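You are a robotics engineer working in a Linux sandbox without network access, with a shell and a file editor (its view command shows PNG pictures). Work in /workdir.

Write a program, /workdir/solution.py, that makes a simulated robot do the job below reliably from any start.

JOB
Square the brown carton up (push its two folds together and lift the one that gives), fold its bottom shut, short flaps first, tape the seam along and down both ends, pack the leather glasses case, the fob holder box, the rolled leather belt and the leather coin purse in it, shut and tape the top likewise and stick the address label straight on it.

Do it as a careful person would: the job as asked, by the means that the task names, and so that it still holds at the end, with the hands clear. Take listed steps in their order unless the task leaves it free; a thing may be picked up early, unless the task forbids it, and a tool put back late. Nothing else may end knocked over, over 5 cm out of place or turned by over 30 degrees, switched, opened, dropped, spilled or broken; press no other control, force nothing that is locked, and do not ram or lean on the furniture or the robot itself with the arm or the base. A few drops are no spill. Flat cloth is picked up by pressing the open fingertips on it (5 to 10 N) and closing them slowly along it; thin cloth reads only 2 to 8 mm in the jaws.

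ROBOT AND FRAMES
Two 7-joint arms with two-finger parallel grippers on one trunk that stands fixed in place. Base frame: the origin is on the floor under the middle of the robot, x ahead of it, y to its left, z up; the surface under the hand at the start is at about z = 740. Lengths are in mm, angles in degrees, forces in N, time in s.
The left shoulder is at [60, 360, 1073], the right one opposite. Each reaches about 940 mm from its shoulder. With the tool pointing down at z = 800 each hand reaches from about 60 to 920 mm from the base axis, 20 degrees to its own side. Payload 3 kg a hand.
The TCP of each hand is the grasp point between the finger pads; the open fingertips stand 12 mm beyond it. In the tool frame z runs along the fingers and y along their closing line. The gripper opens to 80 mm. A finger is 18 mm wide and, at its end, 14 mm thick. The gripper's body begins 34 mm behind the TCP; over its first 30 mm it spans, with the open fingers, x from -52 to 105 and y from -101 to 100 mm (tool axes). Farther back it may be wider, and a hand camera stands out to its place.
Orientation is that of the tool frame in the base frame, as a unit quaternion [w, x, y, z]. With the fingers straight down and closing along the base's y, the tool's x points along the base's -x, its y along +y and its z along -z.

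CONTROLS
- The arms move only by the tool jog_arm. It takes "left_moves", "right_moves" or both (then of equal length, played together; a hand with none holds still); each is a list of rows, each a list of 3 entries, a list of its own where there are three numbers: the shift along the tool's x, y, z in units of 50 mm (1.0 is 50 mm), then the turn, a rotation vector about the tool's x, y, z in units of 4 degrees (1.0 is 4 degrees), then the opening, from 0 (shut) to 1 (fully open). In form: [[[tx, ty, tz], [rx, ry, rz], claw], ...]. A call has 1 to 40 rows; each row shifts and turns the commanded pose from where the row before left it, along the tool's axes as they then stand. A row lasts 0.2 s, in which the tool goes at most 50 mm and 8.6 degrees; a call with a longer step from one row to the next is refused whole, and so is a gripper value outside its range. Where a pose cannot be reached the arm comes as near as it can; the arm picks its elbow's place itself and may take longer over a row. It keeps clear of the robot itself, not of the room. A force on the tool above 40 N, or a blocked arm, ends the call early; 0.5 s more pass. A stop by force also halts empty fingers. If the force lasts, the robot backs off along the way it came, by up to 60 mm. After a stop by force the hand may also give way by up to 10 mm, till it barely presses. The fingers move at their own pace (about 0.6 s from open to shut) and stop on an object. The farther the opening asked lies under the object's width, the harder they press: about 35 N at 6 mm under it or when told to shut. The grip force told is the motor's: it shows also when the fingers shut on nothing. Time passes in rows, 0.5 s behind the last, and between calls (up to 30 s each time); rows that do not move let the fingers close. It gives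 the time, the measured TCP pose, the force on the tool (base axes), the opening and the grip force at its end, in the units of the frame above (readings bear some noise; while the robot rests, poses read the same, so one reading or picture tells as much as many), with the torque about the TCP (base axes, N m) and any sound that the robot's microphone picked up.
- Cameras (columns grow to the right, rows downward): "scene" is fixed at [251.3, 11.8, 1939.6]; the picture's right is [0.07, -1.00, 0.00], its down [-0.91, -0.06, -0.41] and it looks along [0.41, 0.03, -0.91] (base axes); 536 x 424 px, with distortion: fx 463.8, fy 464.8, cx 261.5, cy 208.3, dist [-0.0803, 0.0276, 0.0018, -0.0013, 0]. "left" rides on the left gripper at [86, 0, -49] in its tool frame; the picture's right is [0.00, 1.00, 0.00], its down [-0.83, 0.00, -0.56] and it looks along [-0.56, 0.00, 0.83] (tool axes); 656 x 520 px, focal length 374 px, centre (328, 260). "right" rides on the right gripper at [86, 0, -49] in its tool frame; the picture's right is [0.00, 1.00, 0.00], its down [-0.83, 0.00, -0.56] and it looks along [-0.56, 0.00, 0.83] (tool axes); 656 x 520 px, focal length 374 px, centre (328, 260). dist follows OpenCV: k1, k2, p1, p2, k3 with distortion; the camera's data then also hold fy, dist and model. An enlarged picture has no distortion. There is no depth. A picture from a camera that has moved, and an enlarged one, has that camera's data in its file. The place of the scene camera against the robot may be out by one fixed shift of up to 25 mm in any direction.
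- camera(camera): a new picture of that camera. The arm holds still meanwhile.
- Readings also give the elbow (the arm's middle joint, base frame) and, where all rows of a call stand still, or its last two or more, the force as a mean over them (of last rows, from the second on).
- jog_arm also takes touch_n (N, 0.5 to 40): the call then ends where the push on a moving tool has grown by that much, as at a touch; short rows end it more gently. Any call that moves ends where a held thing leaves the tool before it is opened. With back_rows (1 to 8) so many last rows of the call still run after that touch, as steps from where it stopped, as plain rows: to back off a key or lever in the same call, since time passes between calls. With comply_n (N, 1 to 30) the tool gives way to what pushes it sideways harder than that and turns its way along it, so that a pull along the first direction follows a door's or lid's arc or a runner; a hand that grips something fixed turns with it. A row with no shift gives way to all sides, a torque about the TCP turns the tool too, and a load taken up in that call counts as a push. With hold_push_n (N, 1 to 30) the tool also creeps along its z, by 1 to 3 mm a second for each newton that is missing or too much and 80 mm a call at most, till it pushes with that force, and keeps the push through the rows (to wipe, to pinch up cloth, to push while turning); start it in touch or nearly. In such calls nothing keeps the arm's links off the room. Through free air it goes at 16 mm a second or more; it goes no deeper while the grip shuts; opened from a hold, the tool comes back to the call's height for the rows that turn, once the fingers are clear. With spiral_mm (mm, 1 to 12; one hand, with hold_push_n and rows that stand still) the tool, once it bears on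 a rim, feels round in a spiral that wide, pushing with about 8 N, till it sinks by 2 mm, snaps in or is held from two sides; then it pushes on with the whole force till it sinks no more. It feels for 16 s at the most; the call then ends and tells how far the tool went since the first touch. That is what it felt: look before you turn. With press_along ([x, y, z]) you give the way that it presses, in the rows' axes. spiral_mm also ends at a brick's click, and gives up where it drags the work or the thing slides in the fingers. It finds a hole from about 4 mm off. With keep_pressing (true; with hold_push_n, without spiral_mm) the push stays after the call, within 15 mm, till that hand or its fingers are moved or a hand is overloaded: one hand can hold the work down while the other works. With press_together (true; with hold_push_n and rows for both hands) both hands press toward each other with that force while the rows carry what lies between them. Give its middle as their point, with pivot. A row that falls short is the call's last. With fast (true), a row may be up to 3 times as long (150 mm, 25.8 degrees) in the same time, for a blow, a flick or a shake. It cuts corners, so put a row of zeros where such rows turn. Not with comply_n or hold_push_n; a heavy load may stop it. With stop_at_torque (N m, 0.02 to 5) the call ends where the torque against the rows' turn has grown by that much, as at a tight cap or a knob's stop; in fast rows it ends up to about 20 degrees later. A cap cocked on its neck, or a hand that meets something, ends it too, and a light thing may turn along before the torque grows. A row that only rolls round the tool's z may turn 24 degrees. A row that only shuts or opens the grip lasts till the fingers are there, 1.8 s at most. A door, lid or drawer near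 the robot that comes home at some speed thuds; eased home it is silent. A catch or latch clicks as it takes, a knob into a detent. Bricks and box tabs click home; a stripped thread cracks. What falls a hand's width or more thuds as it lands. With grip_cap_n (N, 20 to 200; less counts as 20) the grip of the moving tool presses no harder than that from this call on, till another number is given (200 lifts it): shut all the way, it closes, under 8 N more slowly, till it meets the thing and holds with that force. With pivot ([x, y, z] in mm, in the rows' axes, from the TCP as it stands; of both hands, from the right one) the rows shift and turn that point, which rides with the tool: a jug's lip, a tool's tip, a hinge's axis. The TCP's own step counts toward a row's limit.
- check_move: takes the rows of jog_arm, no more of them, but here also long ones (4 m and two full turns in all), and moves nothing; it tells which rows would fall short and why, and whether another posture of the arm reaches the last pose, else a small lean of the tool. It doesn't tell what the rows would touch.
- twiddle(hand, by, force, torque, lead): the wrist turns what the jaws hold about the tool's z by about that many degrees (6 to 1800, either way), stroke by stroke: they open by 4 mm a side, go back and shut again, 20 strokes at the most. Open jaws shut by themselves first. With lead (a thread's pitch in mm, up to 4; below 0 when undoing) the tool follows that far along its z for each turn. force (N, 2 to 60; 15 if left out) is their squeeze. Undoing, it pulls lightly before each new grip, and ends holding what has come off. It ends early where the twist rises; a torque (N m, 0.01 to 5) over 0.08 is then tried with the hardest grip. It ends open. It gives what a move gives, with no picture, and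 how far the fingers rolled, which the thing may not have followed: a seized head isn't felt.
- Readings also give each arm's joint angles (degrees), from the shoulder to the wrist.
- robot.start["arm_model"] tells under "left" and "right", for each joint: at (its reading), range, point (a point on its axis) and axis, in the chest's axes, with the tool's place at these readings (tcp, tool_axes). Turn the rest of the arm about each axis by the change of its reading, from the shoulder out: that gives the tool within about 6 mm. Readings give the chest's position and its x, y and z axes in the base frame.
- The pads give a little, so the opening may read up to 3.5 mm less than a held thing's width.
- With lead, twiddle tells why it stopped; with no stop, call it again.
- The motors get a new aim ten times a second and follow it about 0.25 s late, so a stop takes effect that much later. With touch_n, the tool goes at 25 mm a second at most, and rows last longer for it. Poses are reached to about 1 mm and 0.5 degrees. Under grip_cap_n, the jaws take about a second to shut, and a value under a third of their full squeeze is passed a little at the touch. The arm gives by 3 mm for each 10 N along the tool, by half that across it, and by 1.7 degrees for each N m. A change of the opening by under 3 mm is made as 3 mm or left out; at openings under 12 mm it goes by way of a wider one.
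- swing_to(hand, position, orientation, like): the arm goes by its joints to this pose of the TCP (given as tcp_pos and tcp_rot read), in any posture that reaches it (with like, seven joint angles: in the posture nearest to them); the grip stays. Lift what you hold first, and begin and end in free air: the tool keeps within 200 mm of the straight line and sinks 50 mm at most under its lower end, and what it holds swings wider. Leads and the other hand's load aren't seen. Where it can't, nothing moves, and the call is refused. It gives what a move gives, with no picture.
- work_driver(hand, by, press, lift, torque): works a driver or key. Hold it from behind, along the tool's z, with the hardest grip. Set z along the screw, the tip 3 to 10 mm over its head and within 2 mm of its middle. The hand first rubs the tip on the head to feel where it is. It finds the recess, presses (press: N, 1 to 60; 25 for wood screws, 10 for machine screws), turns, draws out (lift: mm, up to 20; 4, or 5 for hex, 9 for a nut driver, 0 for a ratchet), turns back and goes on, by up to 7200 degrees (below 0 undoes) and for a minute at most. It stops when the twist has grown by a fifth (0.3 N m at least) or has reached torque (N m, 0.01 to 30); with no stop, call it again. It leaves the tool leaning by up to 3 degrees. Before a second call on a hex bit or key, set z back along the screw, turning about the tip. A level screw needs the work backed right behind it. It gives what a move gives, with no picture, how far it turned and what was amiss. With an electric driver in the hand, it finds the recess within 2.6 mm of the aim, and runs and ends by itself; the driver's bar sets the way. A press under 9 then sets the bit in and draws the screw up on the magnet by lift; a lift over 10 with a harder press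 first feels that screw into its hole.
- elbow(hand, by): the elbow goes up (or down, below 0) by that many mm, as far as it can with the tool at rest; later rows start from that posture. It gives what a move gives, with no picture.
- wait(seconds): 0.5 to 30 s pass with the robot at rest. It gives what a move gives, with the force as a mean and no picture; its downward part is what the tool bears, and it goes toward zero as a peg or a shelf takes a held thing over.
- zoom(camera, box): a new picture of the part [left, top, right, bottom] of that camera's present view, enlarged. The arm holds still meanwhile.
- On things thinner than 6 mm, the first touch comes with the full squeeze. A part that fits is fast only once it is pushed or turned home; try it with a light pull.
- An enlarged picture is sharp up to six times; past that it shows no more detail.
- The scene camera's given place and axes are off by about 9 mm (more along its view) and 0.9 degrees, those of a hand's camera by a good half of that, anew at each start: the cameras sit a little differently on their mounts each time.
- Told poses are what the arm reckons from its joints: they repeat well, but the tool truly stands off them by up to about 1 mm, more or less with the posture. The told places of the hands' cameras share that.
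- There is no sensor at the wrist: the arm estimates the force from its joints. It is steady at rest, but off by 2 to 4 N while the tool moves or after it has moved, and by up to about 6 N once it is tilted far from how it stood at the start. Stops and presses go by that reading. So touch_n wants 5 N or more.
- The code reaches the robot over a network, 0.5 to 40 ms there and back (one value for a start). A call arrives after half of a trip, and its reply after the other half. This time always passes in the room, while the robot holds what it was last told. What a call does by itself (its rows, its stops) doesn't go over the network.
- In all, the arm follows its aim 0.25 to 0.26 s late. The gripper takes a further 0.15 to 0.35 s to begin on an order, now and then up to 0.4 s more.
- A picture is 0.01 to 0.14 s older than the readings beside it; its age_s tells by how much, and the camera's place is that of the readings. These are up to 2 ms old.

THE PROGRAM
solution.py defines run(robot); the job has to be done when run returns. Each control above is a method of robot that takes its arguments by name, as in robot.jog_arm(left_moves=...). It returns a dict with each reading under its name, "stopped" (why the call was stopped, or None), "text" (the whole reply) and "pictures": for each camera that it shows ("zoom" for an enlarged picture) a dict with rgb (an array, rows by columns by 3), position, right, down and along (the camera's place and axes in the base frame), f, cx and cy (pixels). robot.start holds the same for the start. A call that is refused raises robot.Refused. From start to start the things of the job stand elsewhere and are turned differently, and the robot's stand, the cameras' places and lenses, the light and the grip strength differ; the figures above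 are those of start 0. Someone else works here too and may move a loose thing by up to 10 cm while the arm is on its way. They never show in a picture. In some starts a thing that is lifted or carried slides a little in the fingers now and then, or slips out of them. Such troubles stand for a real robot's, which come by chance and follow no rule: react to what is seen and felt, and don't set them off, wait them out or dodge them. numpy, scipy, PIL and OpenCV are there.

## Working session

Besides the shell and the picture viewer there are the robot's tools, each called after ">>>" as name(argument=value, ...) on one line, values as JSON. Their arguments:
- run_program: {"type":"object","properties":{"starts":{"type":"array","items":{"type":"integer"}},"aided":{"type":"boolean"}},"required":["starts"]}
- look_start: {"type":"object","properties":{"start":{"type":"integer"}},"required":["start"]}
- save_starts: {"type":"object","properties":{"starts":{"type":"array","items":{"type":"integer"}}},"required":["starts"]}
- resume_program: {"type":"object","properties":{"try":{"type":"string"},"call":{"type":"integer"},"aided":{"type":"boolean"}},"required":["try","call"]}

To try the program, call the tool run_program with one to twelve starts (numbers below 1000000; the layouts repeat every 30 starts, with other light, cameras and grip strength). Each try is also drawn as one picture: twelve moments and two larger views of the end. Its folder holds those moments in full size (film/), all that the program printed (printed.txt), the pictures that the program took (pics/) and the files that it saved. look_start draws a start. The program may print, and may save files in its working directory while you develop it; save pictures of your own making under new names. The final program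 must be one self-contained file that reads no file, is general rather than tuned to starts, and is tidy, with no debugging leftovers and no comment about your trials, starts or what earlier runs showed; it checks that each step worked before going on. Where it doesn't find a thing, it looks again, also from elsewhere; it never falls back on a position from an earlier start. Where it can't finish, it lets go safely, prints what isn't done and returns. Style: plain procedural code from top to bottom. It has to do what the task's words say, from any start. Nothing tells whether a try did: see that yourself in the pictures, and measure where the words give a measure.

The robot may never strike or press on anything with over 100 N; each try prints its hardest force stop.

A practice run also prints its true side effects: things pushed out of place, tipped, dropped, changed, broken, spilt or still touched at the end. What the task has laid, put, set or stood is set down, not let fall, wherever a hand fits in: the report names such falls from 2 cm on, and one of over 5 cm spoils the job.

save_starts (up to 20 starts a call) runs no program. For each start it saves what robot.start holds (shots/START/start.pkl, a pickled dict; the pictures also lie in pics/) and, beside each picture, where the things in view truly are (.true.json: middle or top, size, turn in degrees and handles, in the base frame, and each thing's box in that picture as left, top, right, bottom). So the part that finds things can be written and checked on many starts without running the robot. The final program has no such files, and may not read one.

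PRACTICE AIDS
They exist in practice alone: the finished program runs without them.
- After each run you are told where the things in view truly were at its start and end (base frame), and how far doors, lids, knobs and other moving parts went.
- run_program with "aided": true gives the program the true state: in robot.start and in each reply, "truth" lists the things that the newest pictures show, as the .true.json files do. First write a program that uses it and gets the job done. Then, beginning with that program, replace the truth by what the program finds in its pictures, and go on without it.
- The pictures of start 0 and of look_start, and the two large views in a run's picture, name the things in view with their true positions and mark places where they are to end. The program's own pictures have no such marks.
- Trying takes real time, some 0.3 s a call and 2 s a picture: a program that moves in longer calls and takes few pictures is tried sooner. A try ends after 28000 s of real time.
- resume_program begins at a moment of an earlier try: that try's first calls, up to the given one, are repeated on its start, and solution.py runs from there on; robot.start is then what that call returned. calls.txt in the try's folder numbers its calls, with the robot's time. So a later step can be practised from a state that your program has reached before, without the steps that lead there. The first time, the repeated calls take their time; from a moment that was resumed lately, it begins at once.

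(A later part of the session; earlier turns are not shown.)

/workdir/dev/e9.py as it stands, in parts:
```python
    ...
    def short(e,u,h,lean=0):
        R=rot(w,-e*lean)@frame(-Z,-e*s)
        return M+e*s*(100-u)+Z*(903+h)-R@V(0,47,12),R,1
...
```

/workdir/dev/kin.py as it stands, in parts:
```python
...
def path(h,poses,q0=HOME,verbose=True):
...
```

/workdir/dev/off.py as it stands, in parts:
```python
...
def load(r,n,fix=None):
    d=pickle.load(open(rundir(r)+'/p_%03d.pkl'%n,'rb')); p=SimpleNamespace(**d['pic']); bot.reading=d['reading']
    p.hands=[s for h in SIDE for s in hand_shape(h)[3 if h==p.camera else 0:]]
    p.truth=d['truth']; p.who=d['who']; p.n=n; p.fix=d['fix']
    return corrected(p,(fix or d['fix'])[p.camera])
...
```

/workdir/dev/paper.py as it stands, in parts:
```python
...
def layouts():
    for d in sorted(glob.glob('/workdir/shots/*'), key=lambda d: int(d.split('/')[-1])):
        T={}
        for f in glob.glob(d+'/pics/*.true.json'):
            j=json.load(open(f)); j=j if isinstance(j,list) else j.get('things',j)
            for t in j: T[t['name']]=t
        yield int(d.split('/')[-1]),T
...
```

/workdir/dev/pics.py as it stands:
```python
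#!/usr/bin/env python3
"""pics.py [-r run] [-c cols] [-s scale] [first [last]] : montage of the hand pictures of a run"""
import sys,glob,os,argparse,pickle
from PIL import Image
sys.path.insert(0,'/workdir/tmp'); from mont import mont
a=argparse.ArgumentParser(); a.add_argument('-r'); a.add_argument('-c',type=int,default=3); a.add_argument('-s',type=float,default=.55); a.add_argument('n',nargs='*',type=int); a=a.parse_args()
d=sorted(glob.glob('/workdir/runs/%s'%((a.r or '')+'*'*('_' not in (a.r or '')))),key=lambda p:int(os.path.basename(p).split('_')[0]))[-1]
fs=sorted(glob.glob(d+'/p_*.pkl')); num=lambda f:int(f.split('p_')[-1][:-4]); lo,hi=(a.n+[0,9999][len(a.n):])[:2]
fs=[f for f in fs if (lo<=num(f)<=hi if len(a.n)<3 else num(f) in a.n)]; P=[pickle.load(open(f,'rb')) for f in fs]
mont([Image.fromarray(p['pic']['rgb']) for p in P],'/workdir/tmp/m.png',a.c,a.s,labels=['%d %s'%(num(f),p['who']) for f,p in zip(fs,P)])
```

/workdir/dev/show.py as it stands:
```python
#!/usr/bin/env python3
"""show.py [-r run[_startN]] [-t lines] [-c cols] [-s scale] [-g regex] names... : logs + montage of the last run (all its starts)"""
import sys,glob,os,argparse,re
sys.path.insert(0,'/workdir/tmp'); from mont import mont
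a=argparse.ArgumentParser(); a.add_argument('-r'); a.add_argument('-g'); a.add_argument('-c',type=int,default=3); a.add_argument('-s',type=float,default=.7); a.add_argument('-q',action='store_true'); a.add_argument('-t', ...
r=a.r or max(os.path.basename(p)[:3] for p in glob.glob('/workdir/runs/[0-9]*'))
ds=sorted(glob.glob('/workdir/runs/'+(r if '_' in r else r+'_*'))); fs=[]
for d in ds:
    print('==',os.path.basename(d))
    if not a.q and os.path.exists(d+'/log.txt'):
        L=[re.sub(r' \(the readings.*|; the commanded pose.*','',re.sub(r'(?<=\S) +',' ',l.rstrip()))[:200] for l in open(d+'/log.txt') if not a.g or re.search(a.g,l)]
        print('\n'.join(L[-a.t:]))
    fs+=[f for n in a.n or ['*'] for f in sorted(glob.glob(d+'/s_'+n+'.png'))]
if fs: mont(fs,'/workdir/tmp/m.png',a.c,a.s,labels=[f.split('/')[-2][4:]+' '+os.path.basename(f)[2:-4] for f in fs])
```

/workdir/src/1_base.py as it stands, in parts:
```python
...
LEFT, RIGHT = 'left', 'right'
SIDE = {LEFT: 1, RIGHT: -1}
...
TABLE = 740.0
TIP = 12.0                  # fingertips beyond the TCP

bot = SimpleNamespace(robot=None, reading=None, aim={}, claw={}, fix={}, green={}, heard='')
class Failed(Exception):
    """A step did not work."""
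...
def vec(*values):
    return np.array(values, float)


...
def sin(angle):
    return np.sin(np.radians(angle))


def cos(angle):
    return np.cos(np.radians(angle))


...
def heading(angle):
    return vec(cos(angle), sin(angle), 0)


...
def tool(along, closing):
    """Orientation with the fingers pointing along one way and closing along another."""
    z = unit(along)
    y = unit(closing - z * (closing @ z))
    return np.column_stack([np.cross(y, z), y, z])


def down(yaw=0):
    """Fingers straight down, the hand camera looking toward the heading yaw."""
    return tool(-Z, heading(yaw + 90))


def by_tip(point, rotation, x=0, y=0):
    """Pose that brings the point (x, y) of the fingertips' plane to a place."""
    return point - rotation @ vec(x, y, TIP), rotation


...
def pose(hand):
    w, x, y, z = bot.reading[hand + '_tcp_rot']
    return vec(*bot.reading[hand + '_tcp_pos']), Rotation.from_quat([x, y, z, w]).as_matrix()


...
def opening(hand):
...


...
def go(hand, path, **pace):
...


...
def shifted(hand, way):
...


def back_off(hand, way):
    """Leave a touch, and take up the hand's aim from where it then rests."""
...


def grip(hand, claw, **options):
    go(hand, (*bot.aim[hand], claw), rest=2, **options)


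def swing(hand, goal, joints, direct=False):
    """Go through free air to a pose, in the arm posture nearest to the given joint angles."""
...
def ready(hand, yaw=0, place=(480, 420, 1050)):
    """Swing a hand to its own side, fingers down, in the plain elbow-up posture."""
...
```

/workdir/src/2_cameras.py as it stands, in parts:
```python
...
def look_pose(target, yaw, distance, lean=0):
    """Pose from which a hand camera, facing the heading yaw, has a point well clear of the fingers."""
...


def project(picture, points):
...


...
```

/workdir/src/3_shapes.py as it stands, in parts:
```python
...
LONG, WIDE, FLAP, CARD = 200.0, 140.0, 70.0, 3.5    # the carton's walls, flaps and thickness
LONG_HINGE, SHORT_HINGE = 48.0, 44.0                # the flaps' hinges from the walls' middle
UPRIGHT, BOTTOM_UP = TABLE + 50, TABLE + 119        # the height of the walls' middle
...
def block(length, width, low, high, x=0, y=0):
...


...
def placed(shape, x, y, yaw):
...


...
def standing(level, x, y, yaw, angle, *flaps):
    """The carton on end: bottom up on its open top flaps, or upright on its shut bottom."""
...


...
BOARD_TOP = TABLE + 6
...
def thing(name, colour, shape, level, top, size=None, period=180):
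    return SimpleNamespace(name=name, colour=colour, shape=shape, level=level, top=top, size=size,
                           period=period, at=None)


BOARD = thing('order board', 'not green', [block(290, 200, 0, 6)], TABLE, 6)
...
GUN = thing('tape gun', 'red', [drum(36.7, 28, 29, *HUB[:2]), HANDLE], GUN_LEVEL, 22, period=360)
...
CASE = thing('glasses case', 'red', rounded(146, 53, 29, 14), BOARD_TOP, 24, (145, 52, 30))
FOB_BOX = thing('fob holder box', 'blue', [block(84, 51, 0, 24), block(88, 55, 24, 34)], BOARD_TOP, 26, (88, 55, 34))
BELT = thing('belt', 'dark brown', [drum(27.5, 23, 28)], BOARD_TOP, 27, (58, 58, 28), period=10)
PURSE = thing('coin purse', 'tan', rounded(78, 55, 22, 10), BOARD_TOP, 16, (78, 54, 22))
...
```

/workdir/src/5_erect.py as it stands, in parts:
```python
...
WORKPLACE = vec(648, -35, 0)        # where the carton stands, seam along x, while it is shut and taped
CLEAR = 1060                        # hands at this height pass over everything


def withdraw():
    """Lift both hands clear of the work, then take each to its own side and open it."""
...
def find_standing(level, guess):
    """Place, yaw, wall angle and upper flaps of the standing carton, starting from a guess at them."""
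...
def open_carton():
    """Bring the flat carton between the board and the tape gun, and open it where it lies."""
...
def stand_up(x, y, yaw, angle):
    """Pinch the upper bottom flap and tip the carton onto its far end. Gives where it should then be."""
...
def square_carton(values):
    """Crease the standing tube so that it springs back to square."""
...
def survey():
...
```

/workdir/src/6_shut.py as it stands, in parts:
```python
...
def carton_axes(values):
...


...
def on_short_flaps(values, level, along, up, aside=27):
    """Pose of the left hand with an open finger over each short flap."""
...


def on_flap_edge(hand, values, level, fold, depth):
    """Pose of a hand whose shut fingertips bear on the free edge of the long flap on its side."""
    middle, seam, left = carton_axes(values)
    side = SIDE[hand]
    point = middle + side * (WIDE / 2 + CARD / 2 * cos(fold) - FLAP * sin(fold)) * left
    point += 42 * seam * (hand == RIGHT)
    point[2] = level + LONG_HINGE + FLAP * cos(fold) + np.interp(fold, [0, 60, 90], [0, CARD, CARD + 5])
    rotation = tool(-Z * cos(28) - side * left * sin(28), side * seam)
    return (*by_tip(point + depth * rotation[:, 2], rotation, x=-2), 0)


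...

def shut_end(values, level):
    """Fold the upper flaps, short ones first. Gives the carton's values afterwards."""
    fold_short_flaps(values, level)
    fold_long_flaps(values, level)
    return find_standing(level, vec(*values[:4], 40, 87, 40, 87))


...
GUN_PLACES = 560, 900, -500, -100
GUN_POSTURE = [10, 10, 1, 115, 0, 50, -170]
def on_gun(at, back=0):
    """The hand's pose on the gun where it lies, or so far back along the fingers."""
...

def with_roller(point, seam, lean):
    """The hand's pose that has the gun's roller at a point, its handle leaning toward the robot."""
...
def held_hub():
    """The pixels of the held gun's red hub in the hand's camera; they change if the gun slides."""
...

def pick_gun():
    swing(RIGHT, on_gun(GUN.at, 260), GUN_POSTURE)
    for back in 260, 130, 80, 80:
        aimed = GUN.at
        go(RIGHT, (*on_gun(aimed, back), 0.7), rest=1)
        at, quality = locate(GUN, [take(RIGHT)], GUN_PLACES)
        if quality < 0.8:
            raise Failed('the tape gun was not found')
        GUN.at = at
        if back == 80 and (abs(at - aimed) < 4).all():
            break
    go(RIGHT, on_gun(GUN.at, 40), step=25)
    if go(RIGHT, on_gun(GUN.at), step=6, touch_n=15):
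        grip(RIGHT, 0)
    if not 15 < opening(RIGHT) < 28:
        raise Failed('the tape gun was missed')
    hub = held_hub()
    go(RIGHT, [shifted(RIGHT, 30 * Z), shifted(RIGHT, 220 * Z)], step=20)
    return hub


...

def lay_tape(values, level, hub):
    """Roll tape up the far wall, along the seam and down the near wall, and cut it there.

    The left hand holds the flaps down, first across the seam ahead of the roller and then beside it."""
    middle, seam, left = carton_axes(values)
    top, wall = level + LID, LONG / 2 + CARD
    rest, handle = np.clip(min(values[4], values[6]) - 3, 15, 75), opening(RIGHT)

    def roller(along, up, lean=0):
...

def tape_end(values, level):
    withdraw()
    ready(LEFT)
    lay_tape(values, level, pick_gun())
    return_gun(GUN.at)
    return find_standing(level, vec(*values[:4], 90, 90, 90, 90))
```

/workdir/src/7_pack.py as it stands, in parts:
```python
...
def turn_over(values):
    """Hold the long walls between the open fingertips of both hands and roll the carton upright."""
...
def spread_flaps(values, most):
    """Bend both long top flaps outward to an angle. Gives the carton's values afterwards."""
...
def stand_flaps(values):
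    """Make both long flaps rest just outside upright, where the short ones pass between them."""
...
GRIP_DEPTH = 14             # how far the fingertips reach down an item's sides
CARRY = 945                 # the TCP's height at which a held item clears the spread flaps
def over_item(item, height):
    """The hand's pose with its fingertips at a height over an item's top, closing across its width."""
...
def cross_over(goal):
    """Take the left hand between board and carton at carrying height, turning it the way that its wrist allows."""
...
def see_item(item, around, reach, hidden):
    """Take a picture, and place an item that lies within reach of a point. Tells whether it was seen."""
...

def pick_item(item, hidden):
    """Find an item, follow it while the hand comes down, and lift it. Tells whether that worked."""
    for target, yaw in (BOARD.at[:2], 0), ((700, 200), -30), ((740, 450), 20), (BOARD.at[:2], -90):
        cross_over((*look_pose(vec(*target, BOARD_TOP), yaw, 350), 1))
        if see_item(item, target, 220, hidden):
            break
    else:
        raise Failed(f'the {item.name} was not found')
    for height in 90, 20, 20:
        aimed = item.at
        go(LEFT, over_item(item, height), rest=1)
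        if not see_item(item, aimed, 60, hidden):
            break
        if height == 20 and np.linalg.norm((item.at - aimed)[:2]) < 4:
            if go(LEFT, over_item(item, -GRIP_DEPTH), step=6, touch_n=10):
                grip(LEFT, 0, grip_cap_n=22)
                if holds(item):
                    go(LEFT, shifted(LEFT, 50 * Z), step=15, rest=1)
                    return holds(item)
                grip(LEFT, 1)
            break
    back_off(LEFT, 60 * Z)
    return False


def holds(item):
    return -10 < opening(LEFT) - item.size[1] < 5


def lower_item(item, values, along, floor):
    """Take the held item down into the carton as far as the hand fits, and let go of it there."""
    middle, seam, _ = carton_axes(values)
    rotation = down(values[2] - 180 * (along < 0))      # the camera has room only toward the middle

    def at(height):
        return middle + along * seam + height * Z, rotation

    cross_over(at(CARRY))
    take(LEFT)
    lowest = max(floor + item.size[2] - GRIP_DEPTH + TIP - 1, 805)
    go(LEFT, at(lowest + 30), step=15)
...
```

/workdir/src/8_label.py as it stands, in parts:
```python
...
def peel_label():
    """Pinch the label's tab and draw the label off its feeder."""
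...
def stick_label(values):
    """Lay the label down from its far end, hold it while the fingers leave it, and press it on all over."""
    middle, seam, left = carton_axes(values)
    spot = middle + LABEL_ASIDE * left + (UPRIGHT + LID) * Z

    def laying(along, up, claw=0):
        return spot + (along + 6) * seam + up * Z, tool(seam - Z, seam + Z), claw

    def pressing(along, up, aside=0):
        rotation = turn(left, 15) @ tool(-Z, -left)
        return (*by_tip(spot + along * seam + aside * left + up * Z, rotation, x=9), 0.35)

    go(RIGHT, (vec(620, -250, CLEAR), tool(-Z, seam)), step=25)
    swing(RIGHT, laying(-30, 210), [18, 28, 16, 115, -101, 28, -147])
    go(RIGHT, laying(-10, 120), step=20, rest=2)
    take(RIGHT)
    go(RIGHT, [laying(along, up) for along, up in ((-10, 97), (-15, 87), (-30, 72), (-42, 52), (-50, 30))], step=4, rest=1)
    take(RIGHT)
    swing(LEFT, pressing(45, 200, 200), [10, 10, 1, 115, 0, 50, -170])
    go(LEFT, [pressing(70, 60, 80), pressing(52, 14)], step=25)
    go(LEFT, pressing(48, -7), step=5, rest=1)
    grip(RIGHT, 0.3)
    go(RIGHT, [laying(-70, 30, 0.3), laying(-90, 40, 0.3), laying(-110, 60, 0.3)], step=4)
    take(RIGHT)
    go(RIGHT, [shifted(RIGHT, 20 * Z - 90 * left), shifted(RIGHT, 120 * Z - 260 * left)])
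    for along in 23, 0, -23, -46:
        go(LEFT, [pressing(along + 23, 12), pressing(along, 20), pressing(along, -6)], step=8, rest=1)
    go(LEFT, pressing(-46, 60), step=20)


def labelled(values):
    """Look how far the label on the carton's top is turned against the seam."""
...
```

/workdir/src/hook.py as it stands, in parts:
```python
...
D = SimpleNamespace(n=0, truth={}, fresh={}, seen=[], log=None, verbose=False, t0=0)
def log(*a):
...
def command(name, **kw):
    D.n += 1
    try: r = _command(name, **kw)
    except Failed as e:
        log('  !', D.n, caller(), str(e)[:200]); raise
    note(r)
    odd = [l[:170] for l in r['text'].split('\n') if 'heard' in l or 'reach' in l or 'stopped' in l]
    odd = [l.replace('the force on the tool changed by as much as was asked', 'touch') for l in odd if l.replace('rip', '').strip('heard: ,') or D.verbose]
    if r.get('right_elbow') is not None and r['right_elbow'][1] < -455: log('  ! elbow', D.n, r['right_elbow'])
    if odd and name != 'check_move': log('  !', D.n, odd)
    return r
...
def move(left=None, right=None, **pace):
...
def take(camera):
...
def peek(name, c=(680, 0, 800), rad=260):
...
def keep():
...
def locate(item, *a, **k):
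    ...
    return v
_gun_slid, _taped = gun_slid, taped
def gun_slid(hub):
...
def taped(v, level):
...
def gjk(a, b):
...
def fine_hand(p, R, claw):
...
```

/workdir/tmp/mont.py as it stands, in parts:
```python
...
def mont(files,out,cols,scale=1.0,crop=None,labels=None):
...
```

```bash
cd /workdir; python3 dev/show.py -g '##|FAIL|!'
```

```text
== 099_start2
  ## 2 0 @644,37,790 y1.0 t90 bbf=90 btf=30 bw=92 ftf=-5 ltf=80 rbf=89 rtf=88
  ## 6 0 @643,39,790 y1.0 t90 bbf=90 btf=34 bw=92 ftf=-5 ltf=81 rbf=89 rtf=88
  ## 10 0 @642,42,790 y2.0 t90 bbf=90 btf=36 bw=92 ftf=-5 ltf=81 rbf=89 rtf=88
  ## 15 30 @642,44,790 y3.0 t90 bbf=90 btf=40 bw=92 ftf=-5 ltf=82 rbf=89 rtf=88
  ## 20 30 @642,45,790 y3.0 t90 bbf=90 btf=40 bw=92 ftf=-5 ltf=82 rbf=89 rtf=88
  ## 26 60 @642,46,790 y3.0 t90 bbf=90 btf=40 bw=92 ftf=-5 ltf=82 rbf=89 rtf=88
  ## 34 120 @642,47,790 y3.0 t90 bbf=90 btf=40 bw=92 ftf=-5 ltf=82 rbf=89 rtf=88
```

```bash
cd /workdir
python3 - <<'E'
import sys; sys.path.insert(0,'tmp'); from sub import sub
s=open('src/6_shut.py').read()
a=s.index('def on_flap_edge'); b=s.index('def shut_end')
s=s[:a]+'''def on_long_flap(hand, values, level, fold, depth, reach=FLAP):
    """Pose of a hand whose shut fingertips bear on the long flap on its side, so far from the hinge."""
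    middle, seam, left = carton_axes(values)
    side = SIDE[hand]
    point = middle + side * (WIDE / 2 + CARD / 2 * cos(fold) - reach * sin(fold)) * left
    point += 42 * seam * (hand == RIGHT)
    point[2] = level + LONG_HINGE + reach * cos(fold) + np.interp(fold, [0, 60, 90], [0, CARD, CARD + 5])
    rotation = tool(-Z * cos(28) - side * left * sin(28), side * seam)
    return (*by_tip(point + depth * rotation[:, 2], rotation, x=-2), 0)


def fold_long_flaps(values, level):
    """Bring the right long flap over the short ones, which the left hand holds till then; then the left one.

    The long flaps are pushed on their edges, which also holds the carton to the table,
    and are kept shut till their creases take."""
    def stroke(hand, folds, depth=3, reach=FLAP):
        return [on_long_flap(hand, values, level, fold, depth, reach) for fold in folds]

    go(RIGHT, stroke(RIGHT, [values[4]], -50) + stroke(RIGHT, [values[4]], -12), step=25)
    go(RIGHT, stroke(RIGHT, np.linspace(values[4], 41, 6)), step=4)
    go(LEFT, [on_short_flaps(values, level, 0, up, aside) for up, aside in ((18, 30), (45, 46), (100, 54))]
       + stroke(LEFT, [values[6]], -60), step=20)
    go(RIGHT, stroke(RIGHT, [50, 60, 70, 80, 90]) + stroke(RIGHT, [90], 3, 45) + stroke(RIGHT, [90], 10, 40), step=4)
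    go(LEFT, stroke(LEFT, [values[6]], -12), step=20)
    go(LEFT, stroke(LEFT, np.linspace(values[6], 90, 10)) + stroke(LEFT, [90], 6), step=4)
    command('wait', seconds=30)
    move(stroke(LEFT, [75, 60, 45, 30], -2) + stroke(LEFT, [25], -60),
         stroke(RIGHT, [75, 60, 45, 30], -5, 45) + stroke(RIGHT, [25], -70, 45), step=8)


'''+s[b:]
open('src/6_shut.py','w').write(s)
E
cat dev/paper.py | head -20; cat > tmp/c.py <<'E'
import glob,json,sys
src=''.join(open(f).read() for f in sorted(glob.glob('/workdir/src/[0-9]_*.py')))+open('/workdir/src/hook.py').read()
exec(src)
for k in range(30):
    T={}
    for f in glob.glob('/workdir/shots/%d/pics/*.true.json'%k):
        d=json.load(open(f))
        for t in (d if isinstance(d,list) else d.get('things',[])): T[t['name']]=t
    g,l,fd=T.get('red tape gun'),T.get('address label'),T.get('label feeder')
    if k==3: print(g,l,fd)
    if not(g and l): print(k,'-'); continue
    H=fine_hand(*on_gun(vec(*g['centre'][:2],g['yaw'])),0.7); h=l['yaw']+90
    lab=placed([block(114,76,813,824)],*l['centre'][:2],h)[0]
    c=vec(*l['centre'])+26*heading(h); fe=placed([block(130,100,740,815)],*c[:2],h)[0]
    print(k,g['centre'][:2],g['yaw'],l['centre'][:2],round(h),'label %.0f'%min(gjk(v,lab) for v in H.values()),'feeder %.0f'%min(gjk(v,fe) for v in H.values()), end=' | ' if k%2==0 else '\n')
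E
python3 tmp/c.py
```

```text
"""offline: exec this; gives src + hook with hands at their sides"""
import glob,sys
for _f in sorted(glob.glob('/workdir/src/[0-9]_*.py'))+['/workdir/src/hook.py']: exec(compile(open(_f).read(),_f,'exec'))
sys.path.insert(0,'/workdir/dev'); sys.path.insert(0,'/workdir/tmp')
for h in SIDE: bot.aim[h]=(vec(620,240*SIDE[h],1100),down(-65*SIDE[h])); bot.claw[h]=1
import json
def layouts():
    for d in sorted(glob.glob('/workdir/shots/*'), key=lambda d: int(d.split('/')[-1])):
        T={}
        for f in glob.glob(d+'/pics/*.true.json'):
            j=json.load(open(f)); j=j if isinstance(j,list) else j.get('things',j)
            for t in j: T[t['name']]=t
        yield int(d.split('/')[-1]),T
def solids(T):
    o={}
    for n,t in T.items():
        c=vec(*t['centre']) if 'centre' in t else None
        if n=='red tape gun':
            for k,v in dict(roll=drum(56,-29,29,*HUB[:2]),handle=HANDLE,head=block(60,50,-29,29,125,-40)).items(): o[k]=v@turn(Z,t['yaw']).T+c
        elif n=='address label': o['label']=block(100,150,-75,2)@turn(Z,t['yaw']).T+c
0 [732.0, -251.0] 1.0 [746.0, -430.0] 35 label 39 feeder 26 | 1 [732.0, -253.0] 2.0 [783.0, -413.0] -14 label 33 feeder 50
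2 [730.0, -269.0] 7.0 [809.0, -433.0] -5 label 46 feeder 64 | {'name': 'red tape gun', 'centre': [739.0, -256.0, 769.0], 'size': [307.0, 125.0, 58.0], 'yaw': -5.0, 'tilt': 0, 'foot_top_z': [740.0, 798.0], 'handles': [[645.0, -265.0, 769.0]]} {'name': 'address label', 'centre': [771.0, -415.0, 815.0], 'size': [76.0, 114.0, 0.0], 'yaw': -105.0, 'tilt': 0, 'foot_top_z': [814.0, 816.0]} {'name': 'label feeder', 'centre': [796.0, -422.0, 777.0], 'size': [120.0, 118.0, 75.0], 'yaw': -105.0, 'tilt': 0, 'foot_top_z': [740.0, 815.0]}
3 [739.0, -256.0] -5.0 [771.0, -415.0] -15 label 30 feeder 47
4 [725.0, -253.0] 3.0 [773.0, -411.0] -22 label 29 feeder 47 | 5 [707.0, -242.0] -3.0 [808.0, -418.0] 22 label 88 feeder 92
6 [728.0, -249.0] -1.0 [788.0, -418.0] -30 label 53 feeder 71 | 7 [732.0, -248.0] -2.0 [775.0, -399.0] -9 label 30 feeder 48
8 [729.0, -243.0] -5.0 [732.0, -425.0] 12 label 38 feeder 26 | 9 [739.0, -262.0] 3.0 [791.0, -431.0] -9 label 31 feeder 49
10 [715.0, -243.0] -5.0 [734.0, -407.0] -4 label 13 feeder 29 | 11 [740.0, -249.0] 0.0 [796.0, -412.0] -14 label 43 feeder 60
12 [717.0, -247.0] -1.0 [757.0, -415.0] 6 label 25 feeder 34 | 13 [741.0, -277.0] -1.0 [773.0, -423.0] -10 label 17 feeder 34
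14 [718.0, -246.0] -2.0 [791.0, -421.0] 3 label 58 feeder 71 | 15 [720.0, -244.0] -4.0 [800.0, -422.0] -21 label 81 feeder 97
16 -
17 [740.0, -250.0] 0.0 [753.0, -390.0] -5 label 0 feeder 11
18 [714.0, -246.0] 7.0 [790.0, -430.0] 19 label 54 feeder 52 | 19 -
20 [715.0, -258.0] 3.0 [755.0, -413.0] -22 label 21 feeder 38 | 21 [725.0, -246.0] 4.0 [740.0, -457.0] 26 label 62 feeder 50
22 [740.0, -250.0] 0.0 [772.0, -407.0] 15 label 17 feeder 17 | 23 [731.0, -255.0] 12.0 [809.0, -441.0] 8 label 43 feeder 46
24 [713.0, -261.0] -2.0 [784.0, -415.0] -19 label 60 feeder 75 | 25 [744.0, -246.0] -6.0 [765.0, -412.0] -21 label 26 feeder 44
26 [740.0, -250.0] 0.0 [772.0, -394.0] 2 label 10 feeder 26 | 27 [740.0, -249.0] 0.0 [774.0, -405.0] 0 label 13 feeder 30
28 [740.0, -249.0] 0.0 [774.0, -405.0] 0 label 13 feeder 30 | 29 [740.0, -249.0] 0.0 [774.0, -405.0] 0 label 13 feeder 30
```

```bash
cd /workdir; python3 dev/pics.py -r 087_start4 -c 4 -s 0.5; ls runs/087_start4/p_*; grep -c . runs/098_start0/log.txt; python3 - <<'E'
import pickle,glob
for r in ('098_start0','098_start2','098_start6','096_start1'):
    print(r,[round(pickle.load(open(f,'rb'))['reading']['right_gripper_force']) for f in sorted(glob.glob('/workdir/runs/%s/p_*.pkl'%r)) if pickle.load(open(f,'rb'))['reading']['right_gripper_force']>3])
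E
```

```text
runs/087_start4/p_005.pkl
runs/087_start4/p_008.pkl
runs/087_start4/p_010.pkl
runs/087_start4/p_015.pkl
runs/087_start4/p_019.pkl
runs/087_start4/p_021.pkl
runs/087_start4/p_027.pkl
runs/087_start4/p_037.pkl
44
098_start0 [35]
098_start2 [32, 32]
098_start6 [32, 32, 32, 32, 32]
096_start1 [22, 22]
```

View /workdir/tmp/m.png

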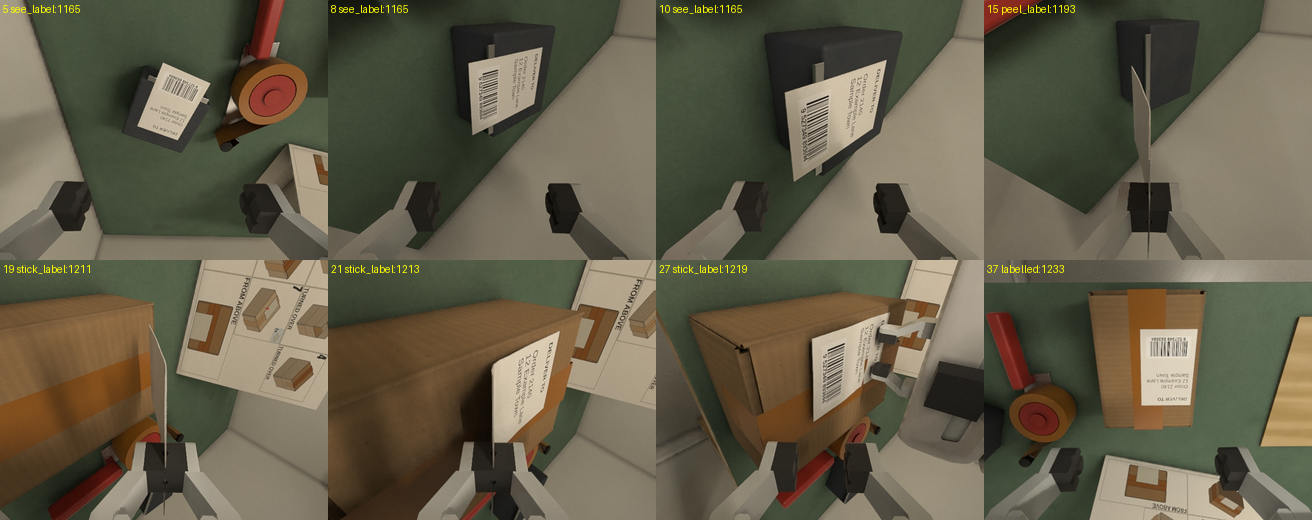

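```bash
cd /workdir; python3 - <<'E'
import pickle,glob
exec(open('dev/paper.py').read())
ps=[SimpleNamespace(**pickle.load(open(f,'rb'))['pic']) for f in sorted(glob.glob('runs/098_start6/p_*.pkl'))+sorted(glob.glob('runs/087_start4/p_*.pkl'))]
T={}
for k,t in layouts():
    if k in(6,4): print(k,[(n,v['centre'],v.get('size'),v.get('yaw')) for n,v in t.items() if 'card' in n or 'sheet' in n or 'guide' in n])
best=[]
for i,p in enumerate(ps):
    u=project(p,vec(1000,20,850)); d=np.linalg.norm(p.place-vec(1000,20,850))
    if 120<u[0]<536 and 100<u[1]<420 and (vec(1000,20,850)-p.place)@p.axes[:,2]>0: best.append((d,i))
best.sort(); print(best[:6])
from mont import mont
mont([Image.fromarray(ps[i].rgb[::-1,::-1].copy()) for d,i in best[:2]],'tmp/m.png',2,1.2)
E
```

```text
4 []
6 []
[(np.float64(431.61669337503616), 3), (np.float64(444.9319610906818), 9), (np.float64(618.8017813216484), 25), (np.float64(690.5146765956126), 34)]
```

View /workdir/tmp/m.png

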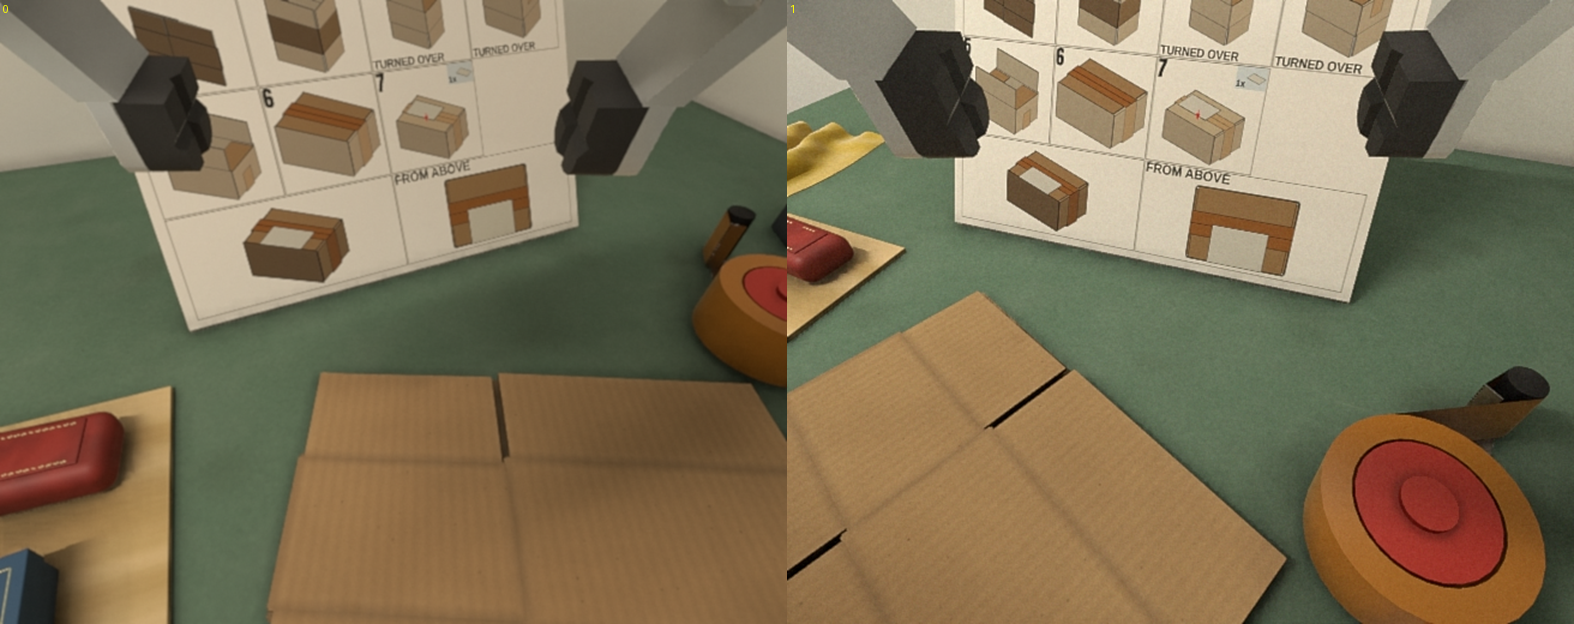

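```bash
cd /workdir; python3 - <<'E'
import sys; sys.path.insert(0,'tmp'); from sub import sub
s=open('src/6_shut.py').read()
a=s.index('def pick_gun'); b=s.index('def lay_tape')
s=s[:a]+'''def holds_gun():
    return bot.claw[RIGHT] == 0 and 15 < opening(RIGHT) < 32


def see_gun():
    at, quality = locate(GUN, [take(RIGHT)], GUN_PLACES)
    if quality > 1.0:
        GUN.at = at
    return quality > 1.0


def find_gun():
    place, rotation = on_gun(vec(*GUN.at[:2], 0), 260)
    swing(RIGHT, (place, rotation), GUN_POSTURE)
    for aside in vec(0, 0, 0), vec(-40, 90, 60), vec(60, -60, 60):
        go(RIGHT, (place + aside, rotation, 0.7), rest=1)
        if see_gun():
            return
    raise Failed('the tape gun was not found')


def pick_gun():
    """Follow the gun while the hand comes down, and lift it by its handle. Gives its hub's pixels."""
    for back in 130, 80, 80, 80:
        aimed = GUN.at
        go(RIGHT, on_gun(aimed, back), rest=1)
        if not see_gun():
            raise Failed('the tape gun was lost from sight')
        if back == 80 and (abs(GUN.at - aimed) < 4).all():
            break
    go(RIGHT, on_gun(GUN.at, 45), step=25)
    if go(RIGHT, on_gun(GUN.at), step=6, touch_n=15):
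        grip(RIGHT, 0)
    if not holds_gun():
        raise Failed('the tape gun was missed')
    GUN.home = GUN.at if GUN.home is None else GUN.home
    hub = held_hub()
    go(RIGHT, [shifted(RIGHT, 25 * Z), shifted(RIGHT, 60 * Z - 25 * X)], step=10)
    go(RIGHT, shifted(RIGHT, 170 * Z), step=20)
    return hub


def put_gun_back():
    """Lay the gun down where it was taken from; fetch it there if it has slipped out elsewhere."""
    for _ in range(6):
        try:
            if not holds_gun():
                withdraw()
                find_gun()
                if GUN.home is None or (abs(GUN.at - GUN.home) < (20, 20, 12)).all():
                    return
                pick_gun()
            place, rotation = on_gun(GUN.home)
            swing(RIGHT, with_roller(vec(600, -270, 980), X, 0), [0, 7, 0, 108, 65, 88, -117])
            go(RIGHT, [(place + 220 * Z - 25 * X, rotation), (place + 70 * Z - 25 * X, rotation),
                       (place + 30 * Z, rotation)], step=30)
            go(RIGHT, (place - 10 * Z, rotation), step=3, touch_n=10)
            grip(RIGHT, 0.6)
            go(RIGHT, on_gun(GUN.home, 120), step=25)
            GUN.at = GUN.home
        except Failed as trouble:
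            retreat(trouble, RIGHT)
    raise Failed('the tape gun could not be put back')


'''+s[b:]
a=s.index('def tape_end')
s=s[:a]+'''def tape_end(values, level):
    """Tape the upper end shut, once more where the tape falls short. Gives the carton's values afterwards."""
    GUN.home = None
    for _ in range(7):
        try:
            withdraw()
            ready(LEFT)
            find_gun()
            lay_tape(values, level, pick_gun())
        except Failed as trouble:
            retreat(trouble, RIGHT, LEFT)
        put_gun_back()
        values = find_standing(level, values)
        if min(values[4:]) > 80 and taped(values, level):
            return values
    raise Failed('the tape did not go on')
'''
open('src/6_shut.py','w').write(s)
sub('src/3_shapes.py','period=period, at=None)','period=period, at=None, home=None)')
sub('src/1_base.py','''def grip(hand''','''def retreat(trouble, *hands):
    """After a mishap, lift the hands one by one till they are clear of the work."""
    print(f'Trying again, because {trouble}.')
    for hand in hands:
        if bot.aim[hand][0][2] < CLEAR:
            back_off(hand, (CLEAR - bot.aim[hand][0][2]) * Z)


def grip(hand''')
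sub('src/1_base.py','TIP = 12.0 ','CLEAR = 1060.0              # hands at this height pass over everything\nTIP = 12.0 ')
sub('src/5_erect.py','CLEAR = 1060                        # hands at this height pass over everything\n','')

s=open('src/7_pack.py').read()
a=s.index('def pick_item')
s=s[:a]+'''def pick_item(item, hidden):
    """Find an item, follow it while the hand comes down, and lift it."""
    for target, yaw in (BOARD.at[:2], 0), ((700, 200), -30), ((740, 450), 20), (BOARD.at[:2], -90):
        cross_over((*look_pose(vec(*target, BOARD_TOP), yaw, 350), 1))
        if see_item(item, target, 220, hidden):
            break
    else:
        raise Failed(f'the {item.name} was not found')
    for height in 90, 20, 20, 20:
        aimed = item.at
        go(LEFT, over_item(item, height), rest=1)
        if not see_item(item, aimed, 110, hidden):
            raise Failed(f'the {item.name} was lost from sight')
        if height == 20 and np.linalg.norm((item.at - aimed)[:2]) < 4:
            break
    if go(LEFT, over_item(item, -GRIP_DEPTH), step=6, touch_n=10):
        grip(LEFT, 0, grip_cap_n=22)
    if not holds(item):
        grip(LEFT, 1)
        raise Failed(f'the {item.name} was missed')
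    go(LEFT, shifted(LEFT, 50 * Z), step=10, rest=1)


def holds(item):
    return bot.claw[LEFT] == 0 and -10 < opening(LEFT) - item.size[1] < 8


def lower_item(item, values, along, floor):
    """Take the held item down into the carton as far as the hand fits, and let go of it there."""
    middle, seam, _ = carton_axes(values)
    rotation = down(values[2] - 180 * (along < 0))      # the camera has room only toward the middle

    def at(height):
        return middle + along * seam + height * Z, rotation

    cross_over(at(CARRY))
    take(LEFT)
    lowest = max(floor + item.size[2] - GRIP_DEPTH + TIP - 1, 805)
    go(LEFT, at(lowest), step=5, touch_n=15)
    if pose(LEFT)[0][2] > lowest + 18:
        raise Failed(f'the {item.name} met something on its way down')
    grip(LEFT, (item.size[1] + 9) / 80)
    back_off(LEFT, (CARRY - lowest) * Z)
    take(LEFT)


def pack(values):
    floor = TABLE + 2 * CARD + 1
    carton = standing(UPRIGHT, *values)
    ready(RIGHT)
    ready(LEFT)
    for item, along, below in (CASE, -7, 0), (FOB_BOX, -45, 30), (BELT, 38, 30), (PURSE, 42, 58):
        for _ in range(7):
            try:
                if not holds(item):
                    pick_item(item, carton)
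                lower_item(item, values, along, floor + below)
                break
            except Failed as trouble:
                retreat(trouble, LEFT)
        else:
            raise Failed(f'the {item.name} could not be packed')
    grip(LEFT, 1, grip_cap_n=200)
'''
open('src/7_pack.py','w').write(s)
sub('src/8_label.py',"    go(RIGHT, (vec(620, -250, CLEAR), tool(-Z, seam)), step=25)\n","")
sub('src/hook.py',"_gun_slid, _taped = gun_slid, taped","""_retreat = retreat
def retreat(trouble, *hands):
    log('RETRY', D.n, str(trouble)[:90]); peek('retry%d' % D.n, rad=400); _retreat(trouble, *hands)
_gun_slid, _taped = gun_slid, taped""")
sub('src/hook.py',"    odd = [l.replace('the force","    odd = [l.replace('the force")
E
cat > dev/x4.py <<'E'
def main():
    survey(); keep()
    v=stand_up(*open_carton())
    v=square_carton(v)
    v=shut_end(v,BOTTOM_UP); log('STAGE shut',D.n)
    v=tape_end(v,BOTTOM_UP); log('STAGE taped',D.n)
    withdraw(); ready(LEFT)
    v=find_standing(UPRIGHT,turn_over(v))
    v=spread_flaps(v,-122); log('STAGE spread',D.n)
    pack(v); peek('2packed',rad=200); log('STAGE packed',D.n)
    v=stand_flaps(find_standing(UPRIGHT,v))
    v=shut_end(v,UPRIGHT); log('STAGE shut',D.n)
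    v=tape_end(v,UPRIGHT); log('STAGE taped',D.n)
    withdraw(); ready(LEFT)
    peel_label(); stick_label(v); log('STAGE labelled',labelled(v)); peek('4end',rad=150)
E
dev/mk.sh dev/x4.py
```

```text
(no output)
```

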